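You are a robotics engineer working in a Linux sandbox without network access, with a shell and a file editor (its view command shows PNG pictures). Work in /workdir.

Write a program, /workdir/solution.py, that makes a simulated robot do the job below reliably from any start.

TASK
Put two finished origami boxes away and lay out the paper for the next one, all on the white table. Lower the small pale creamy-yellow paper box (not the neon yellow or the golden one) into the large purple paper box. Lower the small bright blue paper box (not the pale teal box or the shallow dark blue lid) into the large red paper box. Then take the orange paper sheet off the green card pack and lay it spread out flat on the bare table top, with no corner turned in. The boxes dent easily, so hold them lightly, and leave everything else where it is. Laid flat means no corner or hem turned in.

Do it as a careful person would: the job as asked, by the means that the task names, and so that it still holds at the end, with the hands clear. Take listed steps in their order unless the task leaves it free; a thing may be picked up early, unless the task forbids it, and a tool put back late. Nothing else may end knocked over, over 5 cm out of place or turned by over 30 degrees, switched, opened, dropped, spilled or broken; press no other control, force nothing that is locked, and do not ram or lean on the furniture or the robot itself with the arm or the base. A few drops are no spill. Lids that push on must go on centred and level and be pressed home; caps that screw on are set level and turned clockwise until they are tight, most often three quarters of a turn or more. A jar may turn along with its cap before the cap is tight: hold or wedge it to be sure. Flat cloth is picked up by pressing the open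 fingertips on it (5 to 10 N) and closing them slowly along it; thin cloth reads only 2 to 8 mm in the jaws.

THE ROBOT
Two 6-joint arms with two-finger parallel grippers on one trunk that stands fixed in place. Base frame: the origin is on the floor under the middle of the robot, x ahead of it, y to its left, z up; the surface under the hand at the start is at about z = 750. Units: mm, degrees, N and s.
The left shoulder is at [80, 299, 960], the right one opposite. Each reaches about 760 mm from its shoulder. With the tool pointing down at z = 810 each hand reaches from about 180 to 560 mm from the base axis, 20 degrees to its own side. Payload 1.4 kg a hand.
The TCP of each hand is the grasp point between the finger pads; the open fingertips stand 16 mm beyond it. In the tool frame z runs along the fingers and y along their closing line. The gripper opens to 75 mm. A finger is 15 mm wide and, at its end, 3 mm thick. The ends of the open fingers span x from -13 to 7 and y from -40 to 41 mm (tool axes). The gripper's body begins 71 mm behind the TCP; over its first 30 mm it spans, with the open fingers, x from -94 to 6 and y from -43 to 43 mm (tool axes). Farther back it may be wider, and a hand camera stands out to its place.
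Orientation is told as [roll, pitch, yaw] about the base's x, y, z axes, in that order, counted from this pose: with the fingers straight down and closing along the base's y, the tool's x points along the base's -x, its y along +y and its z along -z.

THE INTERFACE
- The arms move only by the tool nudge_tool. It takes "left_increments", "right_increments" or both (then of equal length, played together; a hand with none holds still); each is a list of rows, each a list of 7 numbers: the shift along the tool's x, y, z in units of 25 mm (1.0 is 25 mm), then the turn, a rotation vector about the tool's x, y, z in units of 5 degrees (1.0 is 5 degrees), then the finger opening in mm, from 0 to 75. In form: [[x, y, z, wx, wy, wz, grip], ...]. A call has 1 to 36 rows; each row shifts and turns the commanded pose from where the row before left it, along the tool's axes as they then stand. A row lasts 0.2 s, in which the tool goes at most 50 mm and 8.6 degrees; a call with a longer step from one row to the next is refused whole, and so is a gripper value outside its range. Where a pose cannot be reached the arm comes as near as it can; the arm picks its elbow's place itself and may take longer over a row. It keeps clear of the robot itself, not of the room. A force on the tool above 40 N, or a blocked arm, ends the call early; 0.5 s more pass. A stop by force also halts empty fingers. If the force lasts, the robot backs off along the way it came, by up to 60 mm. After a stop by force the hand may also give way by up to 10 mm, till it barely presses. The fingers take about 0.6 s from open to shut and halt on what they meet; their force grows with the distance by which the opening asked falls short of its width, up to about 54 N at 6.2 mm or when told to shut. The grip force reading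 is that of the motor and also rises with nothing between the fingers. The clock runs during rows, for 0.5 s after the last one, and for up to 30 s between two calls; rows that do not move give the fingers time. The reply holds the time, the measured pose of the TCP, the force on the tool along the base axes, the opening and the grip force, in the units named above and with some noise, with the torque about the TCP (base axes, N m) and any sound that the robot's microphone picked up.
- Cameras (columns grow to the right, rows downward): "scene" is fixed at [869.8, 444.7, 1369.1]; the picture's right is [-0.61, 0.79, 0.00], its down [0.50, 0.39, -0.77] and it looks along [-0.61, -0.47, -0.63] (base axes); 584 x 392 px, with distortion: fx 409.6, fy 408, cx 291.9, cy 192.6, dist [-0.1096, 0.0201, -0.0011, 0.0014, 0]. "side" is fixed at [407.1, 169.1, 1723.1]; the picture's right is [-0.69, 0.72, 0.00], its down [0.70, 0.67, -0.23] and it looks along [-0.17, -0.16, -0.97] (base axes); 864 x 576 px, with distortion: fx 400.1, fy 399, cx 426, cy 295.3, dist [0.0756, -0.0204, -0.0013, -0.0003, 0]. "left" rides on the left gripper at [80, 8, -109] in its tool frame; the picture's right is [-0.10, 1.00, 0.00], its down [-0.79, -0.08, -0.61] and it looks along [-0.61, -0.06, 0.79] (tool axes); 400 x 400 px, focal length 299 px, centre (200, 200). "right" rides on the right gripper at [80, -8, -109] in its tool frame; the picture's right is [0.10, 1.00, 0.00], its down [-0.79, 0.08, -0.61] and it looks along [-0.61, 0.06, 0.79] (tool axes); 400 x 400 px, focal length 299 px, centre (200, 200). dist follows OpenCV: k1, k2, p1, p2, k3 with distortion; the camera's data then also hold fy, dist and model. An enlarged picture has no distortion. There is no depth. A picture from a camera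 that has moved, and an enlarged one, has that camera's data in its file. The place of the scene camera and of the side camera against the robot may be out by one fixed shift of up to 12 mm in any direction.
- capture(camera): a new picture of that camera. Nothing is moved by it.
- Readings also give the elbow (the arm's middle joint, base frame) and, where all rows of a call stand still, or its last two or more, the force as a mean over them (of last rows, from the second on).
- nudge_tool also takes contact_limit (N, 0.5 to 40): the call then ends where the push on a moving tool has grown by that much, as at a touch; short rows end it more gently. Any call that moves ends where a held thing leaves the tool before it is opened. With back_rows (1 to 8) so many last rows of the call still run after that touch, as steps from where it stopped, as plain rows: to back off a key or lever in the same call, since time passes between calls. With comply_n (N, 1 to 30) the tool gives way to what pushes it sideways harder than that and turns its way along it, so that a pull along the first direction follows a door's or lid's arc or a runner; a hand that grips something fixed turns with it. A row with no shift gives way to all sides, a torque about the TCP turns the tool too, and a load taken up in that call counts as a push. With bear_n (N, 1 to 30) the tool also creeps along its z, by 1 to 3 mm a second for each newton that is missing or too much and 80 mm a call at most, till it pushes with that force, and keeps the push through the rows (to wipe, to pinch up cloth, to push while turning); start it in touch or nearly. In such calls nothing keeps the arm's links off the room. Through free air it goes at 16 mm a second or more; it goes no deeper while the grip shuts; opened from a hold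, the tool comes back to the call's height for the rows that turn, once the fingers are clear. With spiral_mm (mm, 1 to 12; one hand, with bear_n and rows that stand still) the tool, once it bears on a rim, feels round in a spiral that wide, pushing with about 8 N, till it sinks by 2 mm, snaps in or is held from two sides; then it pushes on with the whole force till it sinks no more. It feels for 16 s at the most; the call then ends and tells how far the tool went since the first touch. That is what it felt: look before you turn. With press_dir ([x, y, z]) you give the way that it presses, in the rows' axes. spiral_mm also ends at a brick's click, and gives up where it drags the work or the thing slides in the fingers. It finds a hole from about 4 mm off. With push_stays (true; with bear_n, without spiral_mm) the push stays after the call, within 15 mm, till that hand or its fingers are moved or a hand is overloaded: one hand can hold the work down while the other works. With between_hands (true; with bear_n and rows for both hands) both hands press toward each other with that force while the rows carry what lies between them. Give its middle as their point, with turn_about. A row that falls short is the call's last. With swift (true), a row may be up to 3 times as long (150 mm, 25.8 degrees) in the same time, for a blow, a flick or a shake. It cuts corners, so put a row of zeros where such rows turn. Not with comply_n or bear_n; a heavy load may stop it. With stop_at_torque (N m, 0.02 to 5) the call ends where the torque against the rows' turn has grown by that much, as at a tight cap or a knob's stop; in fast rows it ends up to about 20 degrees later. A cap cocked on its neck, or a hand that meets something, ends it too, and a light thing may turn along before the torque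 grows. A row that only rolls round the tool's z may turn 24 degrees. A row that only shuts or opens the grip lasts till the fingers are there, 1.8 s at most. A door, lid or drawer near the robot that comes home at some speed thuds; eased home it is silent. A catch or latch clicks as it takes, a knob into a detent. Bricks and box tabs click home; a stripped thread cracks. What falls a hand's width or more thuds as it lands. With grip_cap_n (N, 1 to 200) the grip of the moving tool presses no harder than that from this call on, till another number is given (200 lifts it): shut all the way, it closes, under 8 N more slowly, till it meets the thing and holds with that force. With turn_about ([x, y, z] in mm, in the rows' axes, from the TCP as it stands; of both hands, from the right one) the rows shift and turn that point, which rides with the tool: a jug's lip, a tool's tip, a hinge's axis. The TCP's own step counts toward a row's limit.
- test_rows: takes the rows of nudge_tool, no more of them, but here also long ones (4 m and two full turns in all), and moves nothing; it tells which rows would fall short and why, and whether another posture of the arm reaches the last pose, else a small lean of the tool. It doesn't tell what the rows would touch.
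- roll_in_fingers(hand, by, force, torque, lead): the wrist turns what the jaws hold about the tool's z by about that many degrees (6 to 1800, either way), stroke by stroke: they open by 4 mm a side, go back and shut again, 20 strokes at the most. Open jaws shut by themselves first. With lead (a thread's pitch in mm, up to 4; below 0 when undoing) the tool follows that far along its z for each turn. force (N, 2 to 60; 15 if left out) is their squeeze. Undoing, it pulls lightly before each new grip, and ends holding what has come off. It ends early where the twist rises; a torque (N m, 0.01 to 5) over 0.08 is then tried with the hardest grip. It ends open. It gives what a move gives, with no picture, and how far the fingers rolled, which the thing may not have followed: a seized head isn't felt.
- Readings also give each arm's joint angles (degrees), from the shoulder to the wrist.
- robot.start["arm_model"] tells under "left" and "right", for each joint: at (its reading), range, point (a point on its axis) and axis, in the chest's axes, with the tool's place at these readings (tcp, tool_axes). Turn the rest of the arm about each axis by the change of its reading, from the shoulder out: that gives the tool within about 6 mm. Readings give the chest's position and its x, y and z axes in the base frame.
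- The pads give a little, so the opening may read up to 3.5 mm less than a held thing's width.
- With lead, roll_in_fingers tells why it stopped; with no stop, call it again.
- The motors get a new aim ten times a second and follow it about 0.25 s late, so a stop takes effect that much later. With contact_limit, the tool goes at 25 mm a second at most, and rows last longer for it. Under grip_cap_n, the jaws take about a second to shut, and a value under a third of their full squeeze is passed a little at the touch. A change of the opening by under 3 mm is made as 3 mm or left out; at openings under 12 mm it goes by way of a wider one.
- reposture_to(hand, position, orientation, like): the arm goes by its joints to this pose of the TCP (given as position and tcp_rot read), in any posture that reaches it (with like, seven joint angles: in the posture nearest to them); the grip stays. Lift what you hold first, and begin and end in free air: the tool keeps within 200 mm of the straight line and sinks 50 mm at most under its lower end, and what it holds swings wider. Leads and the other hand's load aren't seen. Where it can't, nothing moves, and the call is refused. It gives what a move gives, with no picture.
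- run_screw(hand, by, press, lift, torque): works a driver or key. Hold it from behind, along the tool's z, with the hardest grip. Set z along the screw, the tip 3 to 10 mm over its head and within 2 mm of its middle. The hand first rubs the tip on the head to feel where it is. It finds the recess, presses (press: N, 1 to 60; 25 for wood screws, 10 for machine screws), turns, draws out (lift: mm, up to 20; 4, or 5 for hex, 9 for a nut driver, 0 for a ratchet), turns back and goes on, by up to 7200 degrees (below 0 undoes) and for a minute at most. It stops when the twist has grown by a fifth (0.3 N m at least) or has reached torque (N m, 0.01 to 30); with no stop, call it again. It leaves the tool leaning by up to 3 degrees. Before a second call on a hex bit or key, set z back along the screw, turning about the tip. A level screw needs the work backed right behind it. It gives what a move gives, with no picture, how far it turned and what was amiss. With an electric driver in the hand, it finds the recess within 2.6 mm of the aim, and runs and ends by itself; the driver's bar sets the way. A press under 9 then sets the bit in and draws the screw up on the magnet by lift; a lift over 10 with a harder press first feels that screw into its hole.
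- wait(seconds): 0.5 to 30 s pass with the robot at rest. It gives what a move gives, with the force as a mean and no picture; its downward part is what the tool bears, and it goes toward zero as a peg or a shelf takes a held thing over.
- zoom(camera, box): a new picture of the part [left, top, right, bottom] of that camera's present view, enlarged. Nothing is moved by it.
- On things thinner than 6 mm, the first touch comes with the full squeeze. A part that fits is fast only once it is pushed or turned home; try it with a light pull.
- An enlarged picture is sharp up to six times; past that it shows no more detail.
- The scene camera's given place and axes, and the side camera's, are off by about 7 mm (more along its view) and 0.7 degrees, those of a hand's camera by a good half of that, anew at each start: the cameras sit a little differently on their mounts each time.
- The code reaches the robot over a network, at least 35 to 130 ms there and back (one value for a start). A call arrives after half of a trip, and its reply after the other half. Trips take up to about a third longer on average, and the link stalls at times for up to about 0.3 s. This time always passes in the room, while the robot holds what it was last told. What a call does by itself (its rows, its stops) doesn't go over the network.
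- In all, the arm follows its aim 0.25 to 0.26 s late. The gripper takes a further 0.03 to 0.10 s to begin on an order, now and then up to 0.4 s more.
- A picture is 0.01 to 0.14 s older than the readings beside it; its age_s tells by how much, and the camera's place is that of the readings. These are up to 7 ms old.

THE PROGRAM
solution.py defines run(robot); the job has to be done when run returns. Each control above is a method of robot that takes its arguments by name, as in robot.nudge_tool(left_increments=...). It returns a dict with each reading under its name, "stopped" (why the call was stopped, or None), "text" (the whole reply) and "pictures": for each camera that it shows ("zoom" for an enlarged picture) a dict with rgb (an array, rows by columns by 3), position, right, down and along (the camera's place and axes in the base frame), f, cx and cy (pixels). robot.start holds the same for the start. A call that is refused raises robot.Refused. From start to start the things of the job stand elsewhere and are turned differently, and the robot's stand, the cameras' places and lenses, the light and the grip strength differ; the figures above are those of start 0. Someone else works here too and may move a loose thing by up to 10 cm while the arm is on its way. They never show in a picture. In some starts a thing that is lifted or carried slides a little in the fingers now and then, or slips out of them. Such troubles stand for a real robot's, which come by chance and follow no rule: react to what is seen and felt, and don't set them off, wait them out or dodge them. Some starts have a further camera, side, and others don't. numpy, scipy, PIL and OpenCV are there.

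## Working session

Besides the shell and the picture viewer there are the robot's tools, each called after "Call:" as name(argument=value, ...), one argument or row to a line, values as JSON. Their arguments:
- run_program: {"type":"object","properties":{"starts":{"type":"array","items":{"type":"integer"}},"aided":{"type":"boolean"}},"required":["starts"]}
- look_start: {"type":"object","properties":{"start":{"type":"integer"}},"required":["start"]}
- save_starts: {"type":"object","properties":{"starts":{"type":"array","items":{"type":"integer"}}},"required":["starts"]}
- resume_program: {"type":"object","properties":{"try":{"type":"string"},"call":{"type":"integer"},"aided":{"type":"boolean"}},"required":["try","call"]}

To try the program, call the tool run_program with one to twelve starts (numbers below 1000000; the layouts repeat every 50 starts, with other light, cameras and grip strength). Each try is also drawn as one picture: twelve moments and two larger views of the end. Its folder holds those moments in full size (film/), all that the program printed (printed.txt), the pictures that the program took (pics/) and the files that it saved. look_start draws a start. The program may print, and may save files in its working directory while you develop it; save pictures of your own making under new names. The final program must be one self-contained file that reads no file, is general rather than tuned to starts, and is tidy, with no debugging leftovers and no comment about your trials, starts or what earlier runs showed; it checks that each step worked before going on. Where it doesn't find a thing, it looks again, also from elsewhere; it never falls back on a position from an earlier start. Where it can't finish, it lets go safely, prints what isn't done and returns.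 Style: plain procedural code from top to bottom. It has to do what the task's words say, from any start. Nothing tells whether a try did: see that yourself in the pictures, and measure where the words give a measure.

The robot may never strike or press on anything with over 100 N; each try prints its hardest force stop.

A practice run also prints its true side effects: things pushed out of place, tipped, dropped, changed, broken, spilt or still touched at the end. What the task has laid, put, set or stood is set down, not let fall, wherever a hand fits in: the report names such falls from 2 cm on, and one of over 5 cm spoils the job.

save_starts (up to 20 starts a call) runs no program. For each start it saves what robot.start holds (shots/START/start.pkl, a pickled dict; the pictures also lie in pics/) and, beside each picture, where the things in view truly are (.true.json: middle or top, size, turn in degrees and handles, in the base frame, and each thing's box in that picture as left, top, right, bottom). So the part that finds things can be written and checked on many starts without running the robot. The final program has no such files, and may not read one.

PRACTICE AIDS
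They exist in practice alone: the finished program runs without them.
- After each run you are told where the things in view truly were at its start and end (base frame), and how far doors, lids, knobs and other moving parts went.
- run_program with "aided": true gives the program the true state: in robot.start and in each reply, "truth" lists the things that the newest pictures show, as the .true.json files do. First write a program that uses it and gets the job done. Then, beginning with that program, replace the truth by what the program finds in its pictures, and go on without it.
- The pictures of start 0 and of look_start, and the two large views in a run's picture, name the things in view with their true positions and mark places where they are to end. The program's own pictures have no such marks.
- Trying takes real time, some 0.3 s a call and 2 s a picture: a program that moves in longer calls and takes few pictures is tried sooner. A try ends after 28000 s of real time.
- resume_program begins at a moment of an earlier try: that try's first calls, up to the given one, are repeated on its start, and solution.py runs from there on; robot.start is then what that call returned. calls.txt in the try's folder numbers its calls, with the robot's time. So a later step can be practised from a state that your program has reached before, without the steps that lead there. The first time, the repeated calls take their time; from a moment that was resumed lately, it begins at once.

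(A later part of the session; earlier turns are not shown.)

```bash
cd /workdir; cat src/c_vis.py src/d_find.py
```

```text
# ---------------------------------------------------------------- pictures

def develop(picture):
    """Add colours measured against the white of the table to a picture."""
    rgb = cv2.GaussianBlur(picture["rgb"].astype(np.float32), (0, 0), 0.7)
    top = rgb.max(2)
    grey = (top - rgb.min(2) < 0.22 * top) & (top < 250)
    white = np.full(3, 200, np.float32)
    if grey.any():
        white = np.median(rgb[grey & (top >= np.percentile(top[grey], 70))], 0)
    even = rgb / white * (white.mean() / max(white.mean(), 110))
    hue, saturation, value = cv2.split(cv2.cvtColor(even, cv2.COLOR_RGB2HSV))
    saturation[rgb.min(2) > 248] = 0
    return dict(picture, fixed=True, even=even, hue=hue, saturation=saturation, value=value,
                axes=np.array([picture["right"], picture["down"], picture["along"]]).T,
                focus=np.array([picture["f"], picture.get("fy", picture["f"])]),
                centre=np.array([picture["cx"], picture["cy"]]) - 0.5)


def limb_points(bot, hand):
    """Points strung along an arm and its hand."""
    arm, (tip, axes) = bot["arm"][hand], tool(bot, hand)
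    wrist = tip + axes @ arm["wrist"]
    joints = [arm["foot"] - UP * 80, arm["foot"], np.array(bot["reading"][hand + "_elbow"]),
              wrist - axes[:, 2] * arm["last"], tip + axes @ [-35, 0, -50]]
    return np.vstack([np.linspace(a, b, 7) for a, b in zip(joints, joints[1:])]
                     + [tip + axes @ [45, 0, -125]])


def look(bot, camera, part=None):
    """A new picture, or an enlarged part of one, with what is known about its camera."""
    if part is None:
        picture = develop(bot["robot"].capture(camera=camera)["pictures"][camera])
    else:
        picture = develop(bot["robot"].zoom(camera=camera, box=part)["pictures"]["zoom"])
    picture["fixed"] = camera not in HANDS
    picture["limbs"] = np.vstack([limb_points(bot, hand) for hand in HANDS if hand != camera])
    if camera in HANDS:
        picture["position"] = picture["position"] - tool(bot, camera)[1] @ bot["mount"][camera]
    return picture


def look_at(bot, camera, point, radius):
    """An enlarged picture of the table round a point from a fixed camera, or None."""
    whole = bot["lens"][camera]
    rim = [point + radius * turn("z", angle)[:, 0] for angle in range(0, 360, 30)]
    pixels, size = project(whole, np.array(rim)), whole["hue"].shape[::-1]
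    low, high = np.clip(pixels.min(0), 0, size), np.clip(pixels.max(0), 0, size)
    if (high - low).min() > 40:
        return look(bot, camera, [int(value) for value in (*low, *high)])
    return None


def project(picture, points):
    """The pixels at which points in the base frame appear."""
    local = (points - picture["position"]) @ picture["axes"]
    x, y = (local[..., k] / np.maximum(local[..., 2], 1) for k in (0, 1))
    if "dist" in picture:
        k1, k2, p1, p2 = picture["dist"][:4]
        r2 = np.minimum(x * x + y * y, 2.5)
        radial = 1 + k1 * r2 + k2 * r2 * r2
        x, y = (x * radial + 2 * p1 * x * y + p2 * (r2 + 2 * x * x),
                y * radial + 2 * p2 * x * y + p1 * (r2 + 2 * y * y))
    return np.stack([x, y], -1) * picture["focus"] + picture["centre"]


def ground(picture, pixel, height):
    """The point at a given height that a pixel shows."""
    flat = (pixel - picture["centre"]) / picture["focus"]
    if "dist" in picture:
        flat = cv2.undistortPoints(flat.reshape(1, 1, 2), np.eye(3), np.array(picture["dist"]))
    ray = picture["axes"] @ [*flat.ravel(), 1]
    return picture["position"] + ray * (height - picture["position"][2]) / min(ray[2], -0.01)


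def sample(image, pixels):
    return cv2.remap(image, np.clip(pixels, -9, 9999).astype(np.float32), None, cv2.INTER_LINEAR)


def polygon(shape, pixels):
    """A mask of the convex hull of some pixels."""
    mask = np.zeros(shape, np.uint8)
    hull = cv2.convexHull(np.round(np.clip(pixels, -9999, 9999) * 4).astype(np.int32))
    return cv2.fillConvexPoly(mask, hull, 1, shift=2) > 0


def area(pixels):
    return max(cv2.contourArea(cv2.convexHull(pixels.astype(np.float32))), 1)


def despeckle(mask):
    return cv2.morphologyEx(mask.astype(np.uint8), cv2.MORPH_OPEN, np.ones((3, 3))) > 0


def grow(mask, pixels):
    return cv2.dilate(mask.astype(np.uint8), np.ones((2 * pixels + 1,) * 2)) > 0


def coloured(picture, name):
    hue, tolerance, least, most = COLOUR[name]
    off, saturation = wrap(picture["hue"] - hue), picture["saturation"]
    if name == "pale yellow":
        most = most - 0.03 * np.maximum(off, 0)  # neon yellow is greener and stronger
    return ((np.abs(off) < tolerance) & (saturation > least) & (saturation <= most)
            & (saturation * picture["value"] > 0.07))


def evidence(picture, name, behind=()):
    """Per pixel: 1 for the thing's colour, 0 where it may be hidden, else -1."""
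    hidden = (picture["value"] < 0.42) & (picture["saturation"] * picture["value"] < 0.07)
    for other in behind:
        hidden |= coloured(picture, other)
    signs = np.where(coloured(picture, name), 1, -1)
    return np.where(grow(despeckle(hidden), 2), 0, signs).astype(np.float32)


def mount_error(picture, tip, axes):
    """The camera's shift on its mount, by the open fingertips; None if they are unclear."""
    tips = tip + np.array([[10, -39, -2], [10, 39, -2]]) @ axes.T
    dark = despeckle((picture["value"] < 0.55) & (picture["saturation"] * picture["value"] < 0.14))
    parts = ndimage.label(dark)[0]
    fingers = np.isin(parts, parts[-1][dark[-1]])
    seen = []
    for u, v in project(picture, tips).round().astype(int):
        rows, columns = np.nonzero(fingers[v - 35:v + 35, u - 35:u + 35])
        if len(rows) == 0:
            return None
        seen.append([u - 35 + columns[rows < rows.min() + 4].mean(), v - 35.5 + rows.min()])
    shift = np.zeros(3)
    for _ in range(4):
        misses = [(project(picture, tips + axes @ (shift + nudge)) - seen).ravel()
                  for nudge in np.vstack([np.zeros(3), np.eye(3)])]
        shift -= np.linalg.lstsq((misses[1:] - misses[0]).T, misses[0], rcond=None)[0]
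    return shift if np.linalg.norm(misses[0]) < 2.5 and np.abs(shift).max() < 15 else None


# ---------------------------------------------------------------- outlines

def trace(picture, signs, name, at, axes, reach):
    """Points on the model's outline, their normals, and the edge seen near each."""
    body = CORNERS * SIZE[name]
    pixels = project(picture, at + body @ axes.T)
    hull = cv2.convexHull(pixels.astype(np.float32), returnPoints=False).ravel()
    points, normals = [], []
    for a, b in zip(hull, np.roll(hull, -1)):
        run = pixels[b] - pixels[a]
        count = int(min(np.linalg.norm(body[b] - body[a]) / 3, np.linalg.norm(run) / 2))
        for share in np.linspace(0.06, 0.94, count):
            points.append(body[a] + share * (body[b] - body[a]))
            normals.append(np.array([run[1], -run[0]]) / np.linalg.norm(run))
    if not points:
        return np.zeros((0, 3)), np.zeros((0, 2)), np.zeros((0, 2))
    points, normals = np.array(points), np.array(normals)
    edges = project(picture, at + points @ axes.T)
    offsets = np.arange(-reach - 3, reach + 4)
    profiles = sample(signs, edges[:, None] + offsets[:, None] * normals[:, None])
    drop = ndimage.correlate1d(profiles, [1, 1, 1, 0, -1, -1, -1], axis=1)[:, 3:-3]
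    best = np.argmax(drop - 0.3 * np.abs(offsets[3:-3]) / reach, axis=1)
    edges = edges + (best - reach)[:, None] * normals
    # The edge lies where the colour is halfway between the inside and the outside.
    offsets = np.arange(-3, 3.1, 0.5)
    colours = sample(picture["even"], edges[:, None] + offsets[:, None] * normals[:, None])
    colours = colours - colours[:, -2:].mean(1, keepdims=True)
    inside = colours[:, :2].mean(1, keepdims=True)
    shares = np.clip((colours * inside).sum(2) / ((inside ** 2).sum(2) + 1e-6), 0, 1)
    edges = edges + (shares.sum(1) / 2 - 3.25)[:, None] * normals
    clear = drop.max(1) > 4
    return points[clear], normals[clear], edges[clear]


def refine(picture, signs, name, at, axes, spread):
    """Fit a thing's outline. spread: how far its pose may be off, along and about its axes."""
    scale = picture["f"] / np.linalg.norm(at - picture["position"])
    stiffness = np.diag(1 / np.square(spread, dtype=float))
    change = np.zeros(6)

    def pose(change):
        return at + axes @ change[:3], axes @ spin(change[3:])

    def misses(change):
        place, turned = pose(change)
        pixels = project(picture, place + points @ turned.T)
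        return ((pixels - edges) * normals).sum(1) / max(scale, 0.5)

    for reach in (12, 8, 5, 3, 3):
        points, normals, edges = trace(picture, signs, name, *pose(change), int(reach * scale) + 2)
        for _ in range(3):
            miss = misses(change)
            slopes = np.array([misses(change + 0.1 * e) - miss for e in np.eye(6)]) / 0.1
            weighted = slopes * 0.45 / (1 + (4 * miss / reach) ** 2)
            change = change - np.linalg.solve(weighted @ slopes.T + stiffness,
                                              weighted @ miss + stiffness @ change)
    return rate(picture, signs, name, *pose(change))


def rate(picture, signs, name, at, axes):
    """A thing at a pose, with how well its outline matches and how much of it is seen."""
    pixels = project(picture, corners(name, at, axes))
    inside = polygon(signs.shape, pixels)
    around = grow(inside, max(3, int(0.1 * np.sqrt(area(pixels))))) & ~inside
    found = despeckle(signs > 0)
    hits = (found & inside).sum()
    claims = (inside & (signs != 0)).sum() + 2 * (found & around).sum()
    return {"name": name, "at": at, "axes": axes,
            "match": hits / max(claims, 1), "seen": hits / area(pixels)}


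def look_alike(picture, signs, box):
    """True for a flat sheet of a box's colour, which has no shading, and for the golden box."""
    inside = polygon(signs.shape, project(picture, corners(box["name"], box["at"], box["axes"])))
    core = despeckle(signs > 0) & ~grow(~inside, 1)
    if not core.any():
        return True
    dim, bright = np.percentile(picture["value"][core], (10, 90))
    strong = np.percentile(picture["saturation"][core], 30) > 0.66
    return bright < 1.09 * dim or (box["name"] == "pale yellow" and strong)


def align(picture, signs, name, at, choices):
    """Slide a thing's silhouette over the picture for each of some axes; keep the best."""
    pixels = project(picture, corners(name, at, choices[0]))
    middle, zoom = pixels.mean(0), 40 / np.ptp(pixels, axis=0).max()
    patch = cv2.warpAffine(signs, np.c_[zoom * np.eye(2), 50 - zoom * middle], (101, 101))
    results = []
    for axes in choices:
        shape = polygon((61, 61), (project(picture, corners(name, at, axes)) - middle) * zoom + 30)
        scores = cv2.matchTemplate(patch, shape.astype(np.float32), cv2.TM_CCORR)
        _, score, _, corner = cv2.minMaxLoc(scores)
        results.append((score, axes, (np.array(corner) - 20) / zoom))
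    _, axes, shift = max(results, key=lambda result: result[0])
    centre = corners(name, at, axes).mean(0)
    return at + ground(picture, project(picture, centre) + shift, centre[2]) - centre, axes


def merit(thing):
    return thing["match"] * np.sqrt(thing["seen"]) if thing and thing["match"] > 0.72 else 0


def locate(picture, name, height, near=(0, 0), radius=950, behind=(), leeway=8):
    """The best fit of a thing that stands at about a given height, or None."""
    signs = evidence(picture, name, behind)
    _, _, stats, middles = cv2.connectedComponentsWithStats(despeckle(signs > 0).astype(np.uint8))
    half = UP * SIZE[name][2] / 2
    headings = [turn("z", angle) for angle in range(0, 90, 10)]
    slant = 0.7 if picture["fixed"] else 3
    fits = [None]
    for size, middle in zip(stats[1:, 4], middles[1:]):
        at = ground(picture, middle, height + half[2]) - half
        share = size / area(project(picture, corners(name, at, np.eye(3))))
        if apart(at, near) < radius and 0.15 < share < 2.2:
            for _ in range(2):
                at, axes = align(picture, signs, name, at, headings)
            fit = refine(picture, signs, name, at, axes, (40, 40, leeway, slant, slant, 30))
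            if name not in BOXES or not look_alike(picture, signs, fit):
                fits.append(fit)
    return max(fits, key=merit)


def follow(picture, thing, behind=()):
    """Find a thing again at or near its last pose, or None."""
    name, signs = thing["name"], evidence(picture, thing["name"], behind)
    fit = refine(picture, signs, name, thing["at"], thing["axes"], (10, 10, 6, 2, 2, 10))
    if fit["match"] < 0.88 or fit["seen"] < 0.5:
        other = locate(picture, name, thing["at"][2], thing["at"], 160, behind, leeway=15)
        if merit(other) > 1.03 * merit(fit):
            fit = other
    return fit if merit(fit) > 0.45 else None


# ---------------------------------------------------------------- finding things

def calibrate_hands(bot):
    """Measure each hand camera against its fingertips, from a second place if need be."""
    for hand in HANDS:
        picture = develop(bot["reading_at_start"]["pictures"][hand])
        for outward in (0, 60, 120):
            if outward or bot["grip"][hand] < OPEN - 1:
                park(bot, hand, outward)
                set_fingers(bot, hand, OPEN)
                picture = look(bot, hand)
            shift = mount_error(picture, *tool(bot, hand))
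            if shift is not None:
                bot["mount"][hand] = shift
                break


def best_of(pictures, name):
    """The best sighting of a thing; the fixed cameras place it better from afar."""
    height = TABLE + (13 if name in ("pale yellow", "sheet") else 0)
    behind = [other for other in BOXES if other != name and name in BOXES]
    best, worth = None, 0
    for picture in pictures:
        thing = locate(picture, name, height, behind=behind)
        if merit(thing) * (1 if picture["fixed"] else 0.85) > worth:
            best, worth = thing, merit(thing) * (1 if picture["fixed"] else 0.85)
    return best


def lookouts(bot):
    """Move the hands over the table in turn, and yield what each then sees."""
    for hand, side in zip(HANDS, (1, -1)):
        for x, y, heading in ((400, 60, -25), (480, 300, 0), (380, 540, 35), (300, 100, -80),
                              (300, 520, 100)):
            travel(bot, hand, np.array([x, side * y, TABLE + 210]), pointing(side * heading, 12))
            yield [look(bot, hand)] + [look(bot, camera) for camera in bot["lens"]]
        park(bot, hand)


def survey(bot, names):
    """Look for things with the hands out of the way, then from other places.

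    Returns the things by name, None for those not found, and the first pictures.
    """
    for hand in HANDS:
        park(bot, hand)
    pictures = [look(bot, camera) for camera in bot["lens"]]
    found = {name: best_of(pictures, name) for name in names}
    more = itertools.chain(([look(bot, hand)] for hand in HANDS), lookouts(bot))
    while min(merit(thing) for thing in found.values()) < 0.6:
        views = next(more, None)
        if views is None:
            break
        for name, thing in found.items():
            if merit(thing) < 0.6:
                found[name] = max(thing, best_of(views, name), key=merit)
    for hand in HANDS:
        park(bot, hand)
    for name in BOXES:
        thing = found[name] if name in found else best_of(pictures, name)
        bot["things"].pop(name, None)
        if thing:
            bot["things"][name] = thing
    return found, pictures


def in_sight(picture, points):
    """Which points a picture shows, leaving out those behind the robot or seen too flat."""
    eye = picture["position"]
    rays = points - eye
    rays /= np.linalg.norm(rays, axis=-1, keepdims=True)
    clear = sample(np.ones(picture["hue"].shape, np.float32), project(picture, points)) > 0.99
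    clear &= (rays @ picture["axes"][:, 2] > 0.5) & (rays[..., 2] < (-0.3 if picture["fixed"] else -0.6))
    for height in np.linspace(*BEAM[:, 2], 4):
        hit = (eye + rays * (height - eye[2]) / np.minimum(rays[..., 2:], -0.01))[..., :2]
        clear &= ~((hit > BEAM[0, :2] - 15) & (hit < BEAM[1, :2] + 15)).all(-1)
    limbs = picture["limbs"] - eye
    distance = np.linalg.norm(limbs, axis=1)
    return clear & (rays @ limbs.T < np.sqrt(np.maximum(distance ** 2 - 75 ** 2, 0))).all(-1)


def table_map(pictures):
    """Two masks over GRID: where bare table was seen, and where anything else was."""
    bare, taken = np.zeros((2, *GRID.shape[:2]), bool)
    for picture in pictures:
        brightness = np.log(np.maximum(cv2.GaussianBlur(picture["value"], (0, 0), 0.8), 0.05))
        rough = cv2.morphologyEx(brightness, cv2.MORPH_GRADIENT, np.ones((3, 3))) > 0.07
        tinted = cv2.GaussianBlur(picture["saturation"], (0, 0), 1.0) > 0.085
        dark = (picture["value"] < 0.55) & (picture["saturation"] * picture["value"] < 0.07)
        pixels = project(picture, GRID)
        other = sample((rough | tinted).astype(np.float32), pixels) > 0.5
        known = in_sight(picture, GRID) & (sample(grow(dark, 3).astype(np.float32), pixels) == 0)
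        bare |= known & ~other
        taken |= known & other
    parts = ndimage.label(taken, np.ones((3, 3)))[0]
    taken &= (np.bincount(parts.ravel()) > 4)[parts]
    return bare & ~taken, taken
```

```bash
cd /workdir; cat src/e_plan.py src/f_box.py src/z_run.py; cat dev/mk.sh dev/dbg.py dev/v.py dev/load.py
```

```text
# ---------------------------------------------------------------- planning for the boxes

def top_of(thing):
    return corners(thing["name"], thing["at"], thing["axes"])[:, 2].max()


def pose_cost(bot, hand, tip, axes, reserve=6):
    """The arm's strain at a pose, plus the nearness of its camera to what is under it."""
    camera = tip + axes @ CAMERA
    floor = max([TABLE + 13] + [top_of(thing) for thing in bot["things"].values()
                                if gap_to(thing, camera) < CAMERA_RADIUS + 20])
    return float(strain(bot["arm"][hand], tip, axes, reserve)[0]
                 + ramp(camera[2] - CAMERA_RADIUS - floor, 20, 2 + reserve))


def pinch_pose(box, grasp):
    """The pose in which the fingers straddle one wall of a box."""
    frame = facing(box["axes"], grasp["heading"])
    _, width, height = SIZE[box["name"]]
    ahead = PINCH_DEPTH * np.tan(np.radians(grasp["lean"])) / 2
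    tip = box["at"] + frame @ [ahead, grasp["side"] * (width / 2 - 0.5), height - PINCH_DEPTH]
    across, along = frame[:, 1], pointing(heading_of(frame), grasp["lean"])[:, 2]
    along = along - across * (across @ along)
    along /= np.linalg.norm(along)
    return tip, np.array([np.cross(across, along), across, along]).T


def hold_of(box, tip, axes):
    """The pose of a box in tool axes, from the fingertips."""
    return {"name": box["name"], "at": axes.T @ (box["at"] - tip),
            "axes": axes.T @ facing(box["axes"], heading_of(axes))}


def seat_pose(bot, hand, hold, seat, headings, reserve=6):
    """The cheapest pose that stands the held box on a seat: cost, fingertips, axes.

    The box sits a little off centre to leave room for the outer finger, and may be
    pitched by a few degrees where the arm cannot reach otherwise.
    """
    best = (np.inf, None, None)
    for heading, pitch in itertools.product(headings, (0, -4, 4, -8, 8)):
        penalty = (pitch / 4) ** 2
        if penalty < best[0]:
            frame = facing(seat["axes"], heading) @ turn("y", pitch)
            axes = frame @ hold["axes"].T
            raised = 1.5 + 27 * np.sin(np.radians(abs(pitch)))
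            at = seat["at"] + frame[:, 1] * 1.5 * np.sign(hold["at"][1]) + UP * raised
            tip = at - axes @ hold["at"]
            cost = penalty + max(pose_cost(bot, hand, tip + UP * lift, axes, reserve)
                                 for lift in (0, 55))
            if cost < best[0]:
                best = (cost, tip, axes)
    return best


def quarters(thing):
    return [heading_of(thing["axes"]) + 90 * k for k in range(4)]


def grasps(bot, box):
    """Every way of pinching the box that an arm can reach, the cheapest first."""
    found = []
    for hand, heading, side, lean in itertools.product(HANDS, quarters(box), (-1, 1), LEANS):
        grasp = {"hand": hand, "heading": heading, "side": side, "lean": lean}
        tip, axes = pinch_pose(box, grasp)
        outer = tip + side * axes[:, 1] * (STRADDLE / 2 + 3)
        crowded = sum(gap_to(thing, outer) < 10 and top_of(thing) > tip[2] - 4
                      for thing in bot["things"].values() if thing["name"] != box["name"])
        cost = (pose_cost(bot, hand, tip, axes) + 3 * crowded + (lean / 50) ** 2
                + pose_cost(bot, hand, tip + UP * 50, axes) / 2)
        if np.isfinite(cost):
            found.append(dict(grasp, cost=cost, hold=hold_of(box, tip, axes)))
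    return sorted(found, key=lambda grasp: grasp["cost"])


def best_grasp(bot, choices, seat):
    """The cheapest of the grasps with which the box can also be seated: cost, grasp."""
    best = (np.inf, None)
    for grasp in choices:
        if grasp["cost"] < best[0]:
            cost = grasp["cost"] + seat_pose(bot, grasp["hand"], grasp["hold"], seat, quarters(seat))[0]
            if cost < best[0]:
                best = (cost, grasp)
    return best


def plan_halfway(bot, choices, name, seat, pictures):
    """A grasp and a bare spot from which a second grasp can seat the box; or Nones."""
    room = ndimage.distance_transform_edt(table_map(pictures)[0]) * CELL
    places = [(place, free) for place, free in zip(GRID[::6, ::6].reshape(-1, 3), room[::6, ::6].ravel())
              if free > 55 and 250 < place[0] < 580 and abs(place[1]) < 600]
    places.sort(key=lambda entry: abs(entry[0][1]) / 4 + abs(entry[0][0] - 430) / 2 - min(entry[1], 85))
    best = (np.inf, None, None)
    for place, free in places[:8]:
        for angle in (0, 30, 60):
            spot = {"name": name, "at": place, "axes": turn("z", angle)}
            cost, grasp = best_grasp(bot, choices, spot)
            cost += (max(85 - free, 0) / 30) ** 2
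            if cost < best[0]:
                cost += best_grasp(bot, grasps(bot, spot), seat)[0]
                if cost < best[0]:
                    best = (cost, grasp, spot)
    return best[1:]


# ---------------------------------------------------------------- handling the boxes

def others(name):
    return [other for other in BOXES if other != name]


def held_box(bot, hand, hold):
    tip, axes = tool(bot, hand)
    return {"name": hold["name"], "at": tip + axes @ hold["at"], "axes": axes @ hold["axes"]}


def check_hold(bot, hand, hold, picture, behind=()):
    """How the box now sits in the fingers, or None if it is not in them."""
    box, (tip, axes) = held_box(bot, hand, hold), tool(bot, hand)
    signs = evidence(picture, box["name"], behind)
    fit = refine(picture, signs, box["name"], box["at"], box["axes"], (4, 2, 4, 2, 4, 2))
    if fit["match"] < 0.92:
        for pitch, shift in itertools.product((0, -20, 20), ((0, 0, 0), (0, 0, -8), (9, 0, 0), (-9, 0, 0))):
            swing = box["axes"] @ turn("y", pitch) @ box["axes"].T
            at = tip + swing @ (box["at"] - tip) + box["axes"] @ shift
            other = refine(picture, signs, box["name"], at, swing @ box["axes"], (8, 2, 8, 3, 12, 3))
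            if other["match"] > fit["match"] + 0.015:
                fit = other
    along, across, up = np.abs(fit["axes"].T @ (tip - fit["at"]))
    _, width, height = SIZE[box["name"]]
    pinched = along < width / 2 + 6 and abs(across - width / 2) < 7 and up < height + 3
    return hold_of(fit, tip, axes) if pinched and fit["match"] > 0.8 and fit["seen"] > 0.15 else None


def pinch(bot, hand):
    """Close on a wall with a few newtons, by an opening just short of shut."""
    for _ in range(3):
        set_fingers(bot, hand, PINCH)
        if bot["reading"][hand + "_grip_force"] > 0.8:
            return
        set_fingers(bot, hand, 13)
    set_fingers(bot, hand, 0, grip_cap_n=3)


def withdraw(bot, hand):
    """Let go and draw the fingers straight up."""
    set_fingers(bot, hand, LET_GO)
    rise(bot, hand, tool(bot, hand)[0][2] + 50, step=8)
    set_fingers(bot, hand, STRADDLE)


def approach(bot, box, grasp):
    """Bring the open fingers astride the wall in steps, looking after each.

    Returns the box as last seen (None if lost) and whether the fingers got there.
    """
    hand, name = grasp["hand"], box["name"]
    bot["grip"][hand] = float(STRADDLE)
    tip, axes = pinch_pose(box, grasp)
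    hover = tip - axes[:, 2] * 60 + UP * 45
    if not travel(bot, hand, hover, axes, min(hover[2], TRAVEL_HEIGHT)):
        return None, False
    for back, lift in ((25, 25), (8, 17), (0, 0), (0, 0)):
        seen = follow(look(bot, hand), box, behind=others(name))
        if seen is None:
            return None, False
        moved, box = apart(seen["at"], box["at"]), seen
        bot["things"][name] = box
        tip, axes = pinch_pose(box, grasp)
        turned = np.linalg.norm(spin_between(tool(bot, hand)[1], axes))
        if moved > (45 if back > 20 else 12) or turned > 25 or pose_cost(bot, hand, tip, axes, 0) > 9:
            return box, False
        aim = tip - axes[:, 2] * back + UP * lift
        miss = facing(box["axes"], grasp["heading"]).T @ (tool(bot, hand)[0] - aim)
        if (np.abs(miss) > (6, 2.5, 3)).any() and not move(bot, hand, aim, axes, 2.5, step=8):
            return None, False
    return box, True


def pick(bot, box, grasp):
    """Pinch the box and lift it; returns how it is held, or None."""
    hand = grasp["hand"]
    box, astride = approach(bot, box, grasp)
    if astride:
        hold = hold_of(box, *tool(bot, hand))
        pinch(bot, hand)
        hold["at"][1] = -grasp["side"] * (SIZE[box["name"]][1] / 2 - 0.5)
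        del bot["things"][box["name"]]
        height = tool(bot, hand)[0][2] + max(CARRY_HEIGHT - box["at"][2], 25)
        if rise(bot, hand, height, step=8):
            hold = check_hold(bot, hand, hold, look(bot, hand))
            if hold:
                return hold
        print(f"The {box['name']} box did not come up with the fingers.")
        withdraw(bot, hand)
    return None


def lower(bot, hand, hold, seat):
    """Carry the held box to its seat and lower it, steering by the hand's camera.

    The seat is a large box, or a bare spot named after the held box. Returns "seated",
    "slipped" or "held" (the seat is not where it can be used), and the hold.
    """
    name, boxed = hold["name"], seat["name"] != hold["name"]
    _, tip, axes = seat_pose(bot, hand, hold, seat, quarters(seat), reserve=0)
    if tip is None:
        return "held", hold
    heading = heading_of(axes)
    back = axes[:, 2] * [1, 1, 0] * 50
    hover = tip + UP * (CARRY_HEIGHT - TABLE + 6) - back
    if not travel(bot, hand, hover, axes, hover[2] - 6):
        return "slipped", hold
    stages, corrections = [52, 45, 22, 0], 0
    lift = np.inf
    while stages:
        picture = look(bot, hand)
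        seen = check_hold(bot, hand, hold, picture, [seat["name"]] if boxed and lift < 40 else [])
        if seen is None:
            return "slipped", hold
        hold = seen
        if boxed and lift > 40:
            seen = follow(picture, seat, behind=others(seat["name"]))
            if seen is None:
                return "held", hold
            moved, seat = apart(seen["at"], seat["at"]), seen
            bot["things"][seat["name"]] = seat
            if moved > (45 if lift > 60 else 15):
                return "held", hold
        _, tip, axes = seat_pose(bot, hand, hold, seat, [heading], reserve=0)
        if tip is None:
            return "held", hold
        here, turned = tool(bot, hand)
        askew = apart(here, tip) > 3 or np.linalg.norm(spin_between(turned, axes)) > 4
        if stages[0] == 22 and boxed and askew and corrections < 4:
            corrections += 1
        else:
            lift = stages.pop(0)
        if not move(bot, hand, tip + UP * lift, axes, 2.0, step=8):
            return "slipped", hold
    return "seated", hold


def stands_inside(bot, hand, name, seat):
    """Look into the large box from above: does the small one stand on its floor?"""
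    tip, axes = tool(bot, hand)
    rise(bot, hand, seat["at"][2] + 95)
    move(bot, hand, tool(bot, hand)[0] - axes[:, 2] * 30, axes)
    picture = look(bot, hand)
    seat = follow(picture, seat, behind=others(seat["name"]))
    if seat is None:
        return False
    mouth = polygon(picture["hue"].shape, project(picture, corners(seat["name"], seat["at"], seat["axes"])[1::2]))
    whole = grow(polygon(picture["hue"].shape, project(picture, corners(seat["name"], seat["at"], seat["axes"]))), 12)
    colour = despeckle(coloured(picture, name)) & whole
    share = (colour & mouth).sum() / mouth.sum()
    print("inside share", share, (colour & ~mouth).sum() / max(colour.sum(), 1))
    return share > 0.12 and (colour & ~mouth).sum() < 0.03 * colour.sum()


def stow(bot, name, large):
    """Put a small box into a large one; True once it is seen standing in it."""
    for _ in range(8):
        found, pictures = survey(bot, (name, large))
        box, seat = found[name], found[large]
        if box is None or seat is None:
            print(f"The {name if box is None else large} box is nowhere to be seen.")
            return False
        choices = grasps(bot, box)
        grasp, spot = best_grasp(bot, choices, seat)[1], None
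        if grasp is None:
            grasp, spot = plan_halfway(bot, choices, name, seat, pictures)
        if grasp is None:
            print(f"No arm can bring the {name} box to the {large} one.")
            return False
        hand, hold = grasp["hand"], pick(bot, box, grasp)
        if hold is None:
            continue
        outcome, hold = lower(bot, hand, hold, spot or seat)
        for _ in range(3):
            if outcome == "held":
                outcome, hold = lower(bot, hand, hold, bot["things"][large])
        withdraw(bot, hand)
        if outcome == "seated" and spot is None and stands_inside(bot, hand, name, bot["things"][large]):
            return True
    return False


# ---------------------------------------------------------------- the job

def wake(robot):
    """Everything that the program keeps track of."""
    start = robot.start
    return {"robot": robot, "reading": start, "reading_at_start": start, "things": {},
            "arm": {hand: read_arm(start, hand) for hand in HANDS},
            "grip": {hand: float(min(start[hand + "_grip_width"], OPEN)) for hand in HANDS},
            "mount": {hand: np.zeros(3) for hand in HANDS},
            "lens": {camera: develop(picture) for camera, picture in start["pictures"].items()
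                     if camera not in HANDS}}


def run(robot):
    bot = wake(robot)
    calibrate_hands(bot)
    for name, large in (("pale yellow", "purple"), ("blue", "red")):
        if not stow(bot, name, large):
            print(f"Not done: the {name} box is not in the {large} box.")
    for hand in HANDS:
        park(bot, hand)
#!/bin/sh
# usage: mk.sh [final | extra.py]
cd /workdir
if [ "$1" = final ]; then cat src/[a-z]_*.py > solution.py; else cat src/[a-z]_*.py dev/dbg.py $1 > solution.py; fi
python3 -m py_compile solution.py && rm -rf __pycache__


# ================= development only =================
import pickle, time
np.set_printoptions(precision=1, suppress=True, linewidth=220)
DBG = {"truth": {}, "log": [], "verbose": False}
TRUE_NAMES = {'pale yellow':'pale yellow paper box','blue':'blue paper box','purple':'purple large paper box','red':'red large paper box','sheet':'orange paper sheet','pack':'sealed card pack'}
class Spy:
    def __init__(s, r): s.r = r; s.start = r.start; s.Refused = r.Refused; s.n = 0
    def __getattr__(s, k):
        f = getattr(s.r, k)
        def g(**kw):
            o = f(**kw); s.n += 1; DBG['n'] = s.n
            for t in o.get('truth', []): DBG['truth'][t['name']] = t
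            DBG['fresh'] = [t['name'] for t in o.get('truth', [])]
            if o.get('heard'): dlog('HEARD', o['heard'])
            for key in o:
                if 'out of reach' in key: dlog('REACH', key, o[key])
            DBG['t'] = o.get('time_s', DBG.get('t'))
            return o
        return g
DLINES = []
def dlog(*a): DLINES.append('[%s|%s] ' % (DBG.get('n'), DBG.get('t')) + ' '.join(str(x) for x in a))
def dtrue(n):
    t = DBG['truth'].get(TRUE_NAMES[n])
    if not t: return ''
    if n == 'sheet': return 'TRUE %s top %s open %s yaw %.0f' % (t['centre'], t['top_z'], t['lies_open'], (bearing(np.subtract(t['own_corners'][1], t['own_corners'][0])) + 45) % 90 - 45)
    return 'TRUE %s yaw %d tilt %s z %s' % (t['centre'][:2], (t['yaw'] + 45) % 90 - 45, t['tilt'], t['foot_top_z'])
def dthing(t):
    if t is None: return 'None'
    return '%s %s yaw %.0f up %s m %.2f s %.2f %s' % (t['name'], t['at'], (heading_of(t['axes']) + 45) % 90 - 45, np.degrees(t['axes'][:2, 2]), t.get('match', 0), t.get('seen', 0), dtrue(t['name']))
def dwrap(name, after):
    if name not in globals(): return
    f = globals()[name]
    def g(*a, **k):
        o = f(*a, **k); after(o, *a, **k); return o
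    globals()[name] = g
def d_look(o, bot, cam, part=None):
    DBG['log'].append(dict(cam=cam, n=DBG['n'], pic={k: v for k, v in o.items() if k not in ('even', 'hue', 'saturation', 'value')}, fits=[], truth=dict(DBG['truth']), tool={h: tool(bot, h) for h in HANDS}, reading={k: v for k, v in bot['reading'].items() if k not in ('pictures', 'truth', 'arm_model')}))
    o['entry'] = DBG['log'][-1]
def d_fit(pic, t):
    if t is not None and 'entry' in pic: pic['entry']['fits'].append({k: np.copy(v) if isinstance(v, np.ndarray) else v for k, v in t.items()})
dwrap('look', d_look)
dwrap('locate', lambda o, pic, *a, **k: d_fit(pic, o if merit(o) else None))
dwrap('follow', lambda o, pic, *a, **k: (dlog('  follow #%d' % (len(DBG['log']) - 1), dthing(o)), d_fit(pic, o)))
def d_hold(o, bot, hand, hold, pic, *a, **k):
    if o is None: return dlog('  hold None', dtrue(hold['name']))
    b = held_box(bot, hand, o); d_fit(pic, b); r = rate(pic, evidence(pic, b['name'], *a), b['name'], b['at'], b['axes'])
    dlog('  hold #%d' % (len(DBG['log']) - 1), 'tip in box', b['axes'].T @ (tool(bot, hand)[0] - b['at']), 'pitch %.0f' % np.degrees(np.arcsin(o['axes'][2, 0])), 'F', bot['reading'][hand + '_grip_force'], dthing(r))
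dwrap('check_hold', d_hold)
dwrap('survey', lambda o, bot, names: [dlog('survey', dthing(t)) for t in o[0].values()])
dwrap('move', lambda o, bot, hand, tip, axes, *a, **k: dlog('    move', hand[0], tip, 'err', tool(bot, hand)[0] - tip, spin_between(axes, tool(bot, hand)[1]), '' if o else 'STOPPED ' + str(bot['reading']['stopped'])))
dwrap('set_fingers', lambda o, bot, hand, g, **k: dlog('    fingers', g, bot['reading'][hand + '_grip_width'], bot['reading'][hand + '_grip_force']))
dwrap('pick', lambda o, bot, box, g: dlog('PICK', box['name'], {k: v for k, v in g.items() if k != 'hold'}, 'ok' if o else 'FAILED'))
dwrap('lower', lambda o, *a: dlog('LOWER', o[0]))
dwrap('stands_inside', lambda o, bot, hand, n, seat: dlog('INSIDE', o, dtrue(n), dtrue(seat['name'])))
dwrap('calibrate_hands', lambda o, bot: dlog('mount', bot['mount']))
_run = run
def run(robot):
    for t in robot.start.get('truth', []): DBG['truth'][t['name']] = t
    DBG['n'] = 0
    try: globals().get('dev_run', _run)(Spy(robot))
    finally:
        pickle.dump(DBG['log'], open('log.pkl', 'wb')); open('dbg.txt', 'w').write('\n'.join(DLINES) + '\n')
import sys; sys.path.insert(0,'/workdir/dev')
from load import *
def rundir(a): return sorted(glob.glob('/workdir/runs/*'))[-int(a)] if len(a)<3 else glob.glob('/workdir/runs/'+a+'*')[0]
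def entries(a): return pickle.load(open(rundir(a)+'/log.pkl','rb'))
def repic(e):
    p=develop(e['pic']); p['fixed']=e['pic']['fixed']; return p
if __name__=='__main__':
    L=entries(sys.argv[1]); cols,w=map(int,sys.argv[2:4])
    idx=eval('list(range(len(L)))'+sys.argv[4]) if len(sys.argv)>4 and ':' in sys.argv[4] else eval(sys.argv[4]) if len(sys.argv)>4 else range(len(L))
    raw=len(sys.argv)>5
    save('/workdir/dev/c.png',mont([draw(L[i]['pic'],[] if raw else L[i]['fits'],1 if w<=420 else 1.5) for i in idx],cols,w,w,['%d %s'%(i,L[i]['cam']) for i in idx]))
import glob,sys,types,json,pickle,numpy as np,cv2
sys.path.insert(0,'/workdir/dev')
from mont import mont,save,truth,start
src=''.join(open(f).read() for f in sorted(glob.glob('/workdir/src/[a-z]_*.py')))
open('/tmp/sol.py','w').write(src)
exec(compile(src,'/tmp/sol.py','exec'),globals())
NAMES={'pale yellow':'pale yellow paper box','blue':'blue paper box','purple':'purple large paper box','red':'red large paper box','sheet':'orange paper sheet','pack':'sealed card pack'}
np.set_printoptions(precision=2,suppress=True,linewidth=200)
def true_thing(T,n):
    t=T[NAMES[n]]
    if n=='sheet':
        c=np.array(t['own_corners']); return dict(name=n,at=c.mean(0),axes=turn('z',bearing(c[1]-c[0])))
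    return dict(name=n,at=np.array([*t['centre'][:2],t['foot_top_z'][0]]),axes=turn('z',t['yaw']))
def draw(pic,ts,k=1):
    im=cv2.resize(pic['rgb'],None,fx=k,fy=k,interpolation=cv2.INTER_CUBIC)
    for t in ts:
        if t is None: continue
        uv=np.clip((project(pic,corners(t['name'],t['at'],t['axes']))+.5)*k-.5,-5000,5000)
        for a in range(8):
            for b in range(a):
                if (CORNERS[a]!=CORNERS[b]).sum()==1: cv2.line(im,*[tuple(np.round(uv[c]*4).astype(int).tolist()) for c in(a,b)],(255,255,255) if t['name'] in BOXES else (0,0,255),1,cv2.LINE_AA,2)
    return im
```

```bash
cd /workdir; ls runs/013_start1 runs/013_start1/film; cat runs/013_start1/dbg.txt; cat runs/013_start1/calls.txt | cut -c1-150 | head -90
```

```text
runs/013_start1:
calls.txt
dbg.txt
film
film.png
log.pkl
pics
printed.txt
solution.py

runs/013_start1/film:
00_0s.png
01_5s.png
02_18s.png
03_26s.png
04_32s.png
05_43s.png
06_49s.png
07_56s.png
08_61s.png
09_67s.png
10_78s.png
11_83s.png
[0|None] mount {'left': array([-1.7,  1.7,  0.2]), 'right': array([ 0.3, -3.5, -4.3])}
[1|1.5]     move l [ 290.  360. 1040.] err [-1.4 -0.5 -4. ] [-0.3  1.  -0.3] 
[2|4.8]     move r [ 290. -360. 1040.] err [-1.   0.3 -0.4] [0.4 0.1 0.1] 
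[4|4.8] survey pale yellow [624.4 260.3 773.6] yaw 25 up [ 0.2 -0.3] m 0.96 s 0.96 TRUE [652.0, 231.0] yaw 25 tilt 0 z [775.0, 801.0]
[4|4.8] survey purple [363.8 323.7 751.3] yaw -7 up [0.3 0. ] m 0.97 s 1.01 TRUE [369.0, 316.0] yaw -7 tilt 0 z [750.0, 786.0]
[6|9.8]     move l [591.7 273.7 882.8] err [ 3.5 -0.3  3.3] [ 0.4 -0.6 -0.5] 
[7|9.8]   follow #2 pale yellow [650.3 232.4 762.8] yaw 27 up [ 2.2 -0.5] m 0.96 s 0.97 TRUE [652.0, 231.0] yaw 25 tilt 0 z [775.0, 801.0]
[8|12.4]     move l [632.2 251.7 821.4] err [ 0.1  0.2 -2.1] [-0.1  0.3  0.2] 
[9|12.4]   follow #3 pale yellow [654.  231.5 766.4] yaw 27 up [ 3.4 -1.4] m 0.98 s 0.98 TRUE [652.0, 231.0] yaw 25 tilt 0 z [775.0, 801.0]
[11|14.4]     move l [643.3 254.4 802.5] err [-0.   0.1 -1.5] [-0.1 -0.2 -0. ] 
[12|14.4]   follow #4 pale yellow [655.  231.4 768.3] yaw 27 up [ 3.9 -1.6] m 0.98 s 0.94 TRUE [652.0, 231.0] yaw 25 tilt 0 z [775.0, 801.0]
[15|17.2]     move l [647.5 256.3 780.5] err [-0.3  0.5 -2.1] [-0.1 -0.   0.1] 
[16|17.2]   follow #5 pale yellow [656.6 233.1 769.3] yaw 27 up [ 4.1 -1.7] m 0.98 s 0.85 TRUE [652.0, 231.0] yaw 25 tilt 0 z [775.0, 801.0]
[17|18.0]     move l [649.1 258.  781.6] err [-1.4 -0.2 -0.6] [-0.2  0.2  0.1] 
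[18|19.0]     fingers 1.5 1.6 0.1
[19|19.9]     fingers 13 12.6 0.0
[20|20.9]     fingers 1.5 1.4 1.3
[21|20.9] REACH left hand out of reach, approached as far as the arm can row 6 (row 6: the arm can't take that pose from this posture; short by 8.0 mm and 0.0 degrees)
[21|22.6]     move l [647.7 258.5 826.8] err [ 2.1  0.5 -2.1] [ 0.5 -1.  -0.4] 
[22|22.6]   hold #6 tip in box [ 1.3 26.8  8.3] pitch 31 F 0.9 pale yellow [660.4 235.  814.9] yaw 27 up [ 3.5 -2. ] m 0.97 s 0.86 TRUE [659.0, 232.0] yaw 27 tilt 1 z [821.0, 848.0]
[22|22.6] PICK pale yellow {'hand': 'left', 'heading': np.float64(24.528856116953364), 'side': 1, 'lean': 28, 'cost': np.float64(0.33501962073510205)} ok
[24|26.7]     move l [343.  352.4 833.2] err [3.  2.  3.4] [-0.1 -0.1  0.2] 
[25|26.7]   hold #7 tip in box [ 1.6 26.5  9.1] pitch 31 F 0.0 pale yellow [341.3 328.3 827.3] yaw -7 up [ 0.2 -0.5] m 0.97 s 0.86 TRUE [339.0, 331.0] yaw -7 tilt 4 z [834.0, 863.0]
[25|26.7]   follow #7 purple [314.4 326.8 745.6] yaw -9 up [1.7 0.4] m 0.98 s 0.57 TRUE [322.0, 329.0] yaw -10 tilt 0 z [750.0, 786.0]
[25|26.7] LOWER held
[26|30.3]     move l [286.3 307.4 828.8] err [0.6 1.3 2.6] [ 0.6  0.2 -0.1] 
[27|30.3]   hold #8 tip in box [ 2.4 26.8  9. ] pitch 31 F 0.6 pale yellow [312.9 302.  821.9] yaw -9 up [1.1 0.5] m 0.96 s 0.87 TRUE [312.0, 299.0] yaw -10 tilt 3 z [825.0, 854.0]
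[27|30.3]   follow #8 purple [316.9 331.2 747.4] yaw -11 up [ 2.9 -0.3] m 0.98 s 0.81 TRUE [322.0, 329.0] yaw -10 tilt 0 z [750.0, 786.0]
[29|32.7]     move l [293.  338.1 811.1] err [ 0.6 -0.7 -0.4] [-0.1 -0.2 -0.1] 
[30|32.7]   hold #9 tip in box [ 2.5 26.8  8.9] pitch 31 F 0.2 pale yellow [319.  330.1 800.5] yaw -10 up [ 2.9 -0.5] m 0.97 s 0.86 TRUE [319.0, 327.0] yaw -11 tilt 2 z [804.0, 832.0]
[30|32.7]   follow #9 purple [317.3 330.7 746.5] yaw -10 up [ 3.3 -0.8] m 0.98 s 0.82 TRUE [322.0, 329.0] yaw -10 tilt 0 z [750.0, 786.0]
[33|35.2]     move l [293.4 337.4 803.4] err [-1.1  0.8 -0.9] [-0.1  0.  -0.1] 
[34|35.2]   hold #10 tip in box [ 2.9 26.7  8.9] pitch 31 F 0.4 pale yellow [317.6 331.  792.1] yaw -10 up [ 3.2 -0.7] m 0.98 s 0.87 TRUE [318.0, 330.0] yaw -10 tilt 1 z [796.0, 823.0]
[34|35.2]   follow #10 purple [318.2 329.4 746.8] yaw -10 up [ 3.3 -1.4] m 0.98 s 0.75 TRUE [322.0, 329.0] yaw -10 tilt 0 z [750.0, 786.0]
[36|37.1]     move l [294.4 336.4 780.7] err [ 0.3 -0.4  0.2] [-0.1  0.1 -0.1] 
[37|37.1]   hold #11 tip in box [ 2.8 26.7  8.8] pitch 30 F 0.7 pale yellow [319.9 328.8 770.4] yaw -10 up [ 3.3 -1.7] m 0.99 s 0.73 TRUE [321.0, 327.0] yaw -10 tilt 2 z [774.0, 802.0]
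[38|38.4]     move l [294.4 336.4 758.6] err [ 0.2 -0.2  0.6] [ 0.  -0.2 -0.1] 
[38|38.4] LOWER seated
[39|39.3]     fingers 6.5 6.7 0.0
[41|42.0]     move l [295.  336.2 808.5] err [-1.2  0.3  0.2] [-0.2 -0.1  0.2] 
[42|43.1]     fingers 26 25.7 0.1
[43|44.1]     move l [295.  336.6 841.8] err [-1.3  0.5  0.1] [-0.1  0.1  0. ] 
[44|45.0]     move l [291.7 321.5 867.4] err [ 0.  -0.5 -0.5] [ 0.1 -0.1 -0. ] 
[45|45.0]   follow #12 purple [306.9 329.4 748.9] yaw -15 up [ 3.3 -1.2] m 0.93 s 0.43 TRUE [314.0, 327.0] yaw -15 tilt 0 z [750.0, 786.0]
[45|45.0] INSIDE True TRUE [316.0, 326.0] yaw -14 tilt 0 z [751.0, 777.0] TRUE [314.0, 327.0] yaw -15 tilt 0 z [750.0, 786.0]
[46|49.1]     move l [ 290.  360. 1040.] err [-0.2 -1.6  1.8] [-0.4 -0.8 -0.1] 
[48|49.1] survey blue [610.5 240.4 744.5] yaw 25 up [-0.3 -0.2] m 0.93 s 0.98 TRUE [616.0, 233.0] yaw 26 tilt 0 z [750.0, 775.0]
[48|49.1] survey red [453.2 194.8 746.1] yaw -43 up [0.3 0. ] m 0.95 s 0.98 TRUE [458.0, 188.0] yaw -43 tilt 0 z [750.0, 786.0]
[49|53.2]     move l [580.2 255.6 855.4] err [-1.8 -1.2  4.5] [0.5 0.3 0.4] 
[50|53.2]   follow #15 blue [613.5 235.8 738.5] yaw 26 up [ 1.7 -0.5] m 0.96 s 1.00 TRUE [616.0, 233.0] yaw 26 tilt 0 z [750.0, 775.0]
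[51|55.9]     move l [596.  256.1 797.8] err [ 1.4 -0.2  0.4] [ 0.  -0.2 -0.3] 
[52|55.9]   follow #16 blue [615.9 234.5 740.8] yaw 27 up [ 2.5 -0.6] m 0.96 s 0.99 TRUE [616.0, 233.0] yaw 26 tilt 0 z [750.0, 775.0]
[53|57.1]     move l [604.6 258.  776.7] err [-1.7 -0.5  0.5] [-0.1  0.1 -0.2] 
[54|57.1]   follow #17 blue [616.6 234.6 742.3] yaw 27 up [ 2.5 -0.4] m 0.96 s 0.95 TRUE [616.0, 233.0] yaw 26 tilt 0 z [750.0, 775.0]
[55|58.5]     move l [608.2 259.8 753.8] err [ 0.7 -0.6  0.4] [-0.1  0.1  0.1] 
[56|58.5]   follow #18 blue [617.8 235.8 743.8] yaw 27 up [ 2.  -0.1] m 0.96 s 0.89 TRUE [616.0, 233.0] yaw 26 tilt 0 z [750.0, 775.0]
[57|59.6]     fingers 1.5 1.4 0.2
[58|60.5]     fingers 13 13.5 0.0
[59|61.5]     fingers 1.5 1.3 2.6
[61|65.2]     move l [609.4 258.9 826. ] err [ 1.8 -0.9  4.3] [-0.1 -0.2  0.1] 
[62|65.2]   hold #19 tip in box [ 1.1 27.5 10.3] pitch 26 F 1.9 blue [621.7 232.6 819.7] yaw 26 up [2.1 0.2] m 0.96 s 0.89 TRUE [619.0, 232.0] yaw 27 tilt 1 z [825.0, 851.0]
[62|65.2] PICK blue {'hand': 'left', 'heading': np.float64(24.888161568873358), 'side': 1, 'lean': 24, 'cost': np.float64(0.23637856242965669)} ok
[63|67.5]     move l [421.  196.5 830. ] err [ 4.8 -0.3  2. ] [ 0.9 -0.4 -0.2] 
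[64|67.5]   hold #20 tip in box [ 1.3 27.8 11.4] pitch 26 F 1.8 blue [445.  175.5 821.4] yaw -45 up [-1.1  1.3] m 0.97 s 0.89 TRUE [443.0, 172.0] yaw -42 tilt 2 z [826.0, 854.0]
[64|67.5]   follow #20 red [456.3 193.2 745.2] yaw -43 up [ 1.4 -1.4] m 0.97 s 0.80 TRUE [458.0, 188.0] yaw -43 tilt 0 z [750.0, 786.0]
[66|69.8]     move l [438.2 211.8 811. ] err [1.3 0.8 0.5] [-0.1 -0.1 -0.1] 
[67|69.8]   hold #21 tip in box [ 1.2 28.2 11.9] pitch 27 F 1.9 blue [458.9 192.6 798.9] yaw -44 up [ 1.1 -1.1] m 0.97 s 0.90 TRUE [457.0, 187.0] yaw -40 tilt 2 z [804.0, 832.0]
[67|69.8]   follow #21 red [457.1 193.4 745.6] yaw -43 up [ 1.6 -1.8] m 0.98 s 0.75 TRUE [458.0, 188.0] yaw -43 tilt 0 z [750.0, 786.0]
[68|70.6]     move l [438.7 212.  805.1] err [-0.1  0.  -0.3] [-0.1  0.3  0.5] 
[69|70.6]   hold #22 tip in box [ 0.3 28.  11.7] pitch 27 F 1.7 blue [458.2 192.9 791.9] yaw -44 up [ 2.1 -1.5] m 0.96 s 0.90 TRUE [457.0, 189.0] yaw -40 tilt 3 z [796.0, 825.0]
[69|70.6]   follow #22 red [457.1 192.4 746.4] yaw -43 up [ 1.7 -2.2] m 0.98 s 0.69 TRUE [458.0, 188.0] yaw -43 tilt 0 z [750.0, 786.0]
[71|72.6]     move l [438.2 210.1 782.8] err [ 0.6 -0.8 -0.3] [ 0.1 -0.2 -0.4] 
[72|72.6]   hold #23 tip in box [ 1.1 28.4 11.9] pitch 27 F 1.9 blue [458.7 189.9 769.2] yaw -43 up [ 1.5 -2.6] m 0.98 s 0.76 TRUE [458.0, 186.0] yaw -39 tilt 3 z [773.0, 803.0]
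[73|73.8]     move l [438.5 211.  761. ] err [-0.2 -0.2  0.4] [-0.  -0.5 -0.2] 
[73|73.8] LOWER seated
[74|74.6]     fingers 6.5 6.7 0.0
[76|77.4]     move l [438.4 211.1 811.4] err [0.3 0.2 0.5] [-0.2  0.1  0.2] 
[77|78.4]     fingers 26 25.6 0.1
[78|79.3]     move l [438.8 210.9 841.4] err [ 0.1  0.5 -1.5] [-0.   0.  -0.1] 
[79|80.3]     move l [431.8 199.2 866.3] err [ 0.7  1.3 -0.4] [0.3 0.1 0.2] 
[80|80.3]   follow #24 red [446.9 198.4 747. ] yaw -44 up [ 2.2 -1.8] m 0.94 s 0.44 TRUE [451.0, 192.0] yaw -44 tilt 0 z [750.0, 786.0]
[80|80.3] INSIDE True TRUE [450.0, 191.0] yaw -40 tilt 0 z [751.0, 777.0] TRUE [451.0, 192.0] yaw -44 tilt 0 z [750.0, 786.0]
[81|83.3]     move l [ 290.  360. 1040.] err [-0.8 -1.8  2.3] [ 0.2 -0.7 -0.2] 
1 1.5 s nudge_tool
2 4.8 s nudge_tool
3 4.9 s capture
4 5.0 s capture
5 9.0 s nudge_tool
6 9.8 s nudge_tool
7 9.8 s capture
8 12.4 s nudge_tool
9 12.4 s capture
10 13.6 s nudge_tool
11 14.4 s nudge_tool
12 14.4 s capture
13 15.7 s nudge_tool
14 16.4 s nudge_tool
15 17.2 s nudge_tool
16 17.2 s capture
17 18.0 s nudge_tool
18 19.0 s nudge_tool
19 19.9 s nudge_tool
20 20.9 s nudge_tool
21 22.6 s nudge_tool
22 22.6 s capture
23 25.9 s nudge_tool
24 26.7 s nudge_tool
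25 26.7 s capture
26 30.3 s nudge_tool
27 30.4 s capture
28 32.0 s nudge_tool
29 32.7 s nudge_tool
30 32.8 s capture
31 33.7 s nudge_tool
32 34.4 s nudge_tool
33 35.2 s nudge_tool
34 35.2 s capture
35 36.4 s nudge_tool
36 37.1 s nudge_tool
37 37.2 s capture
38 38.4 s nudge_tool
39 39.3 s nudge_tool
40 41.3 s nudge_tool
41 42.0 s nudge_tool
42 43.1 s nudge_tool
43 44.1 s nudge_tool
44 45.0 s nudge_tool
45 45.1 s capture
46 49.1 s nudge_tool
47 49.1 s capture
48 49.2 s capture
49 53.2 s nudge_tool
50 53.3 s capture
51 55.9 s nudge_tool
52 55.9 s capture
53 57.1 s nudge_tool
54 57.1 s capture
55 58.5 s nudge_tool
56 58.6 s capture
57 59.6 s nudge_tool
58 60.5 s nudge_tool
59 61.5 s nudge_tool
60 64.0 s nudge_tool
61 65.2 s nudge_tool
62 65.3 s capture
63 67.5 s nudge_tool
64 67.5 s capture
65 68.9 s nudge_tool
66 69.8 s nudge_tool
67 69.8 s capture
68 70.6 s nudge_tool
69 70.6 s capture
70 71.8 s nudge_tool
71 72.6 s nudge_tool
72 72.6 s capture
73 73.8 s nudge_tool
74 74.6 s nudge_tool
75 76.5 s nudge_tool
76 77.4 s nudge_tool
77 78.4 s nudge_tool
78 79.3 s nudge_tool
79 80.3 s nudge_tool
80 80.3 s capture
81 83.3 s nudge_tool
```

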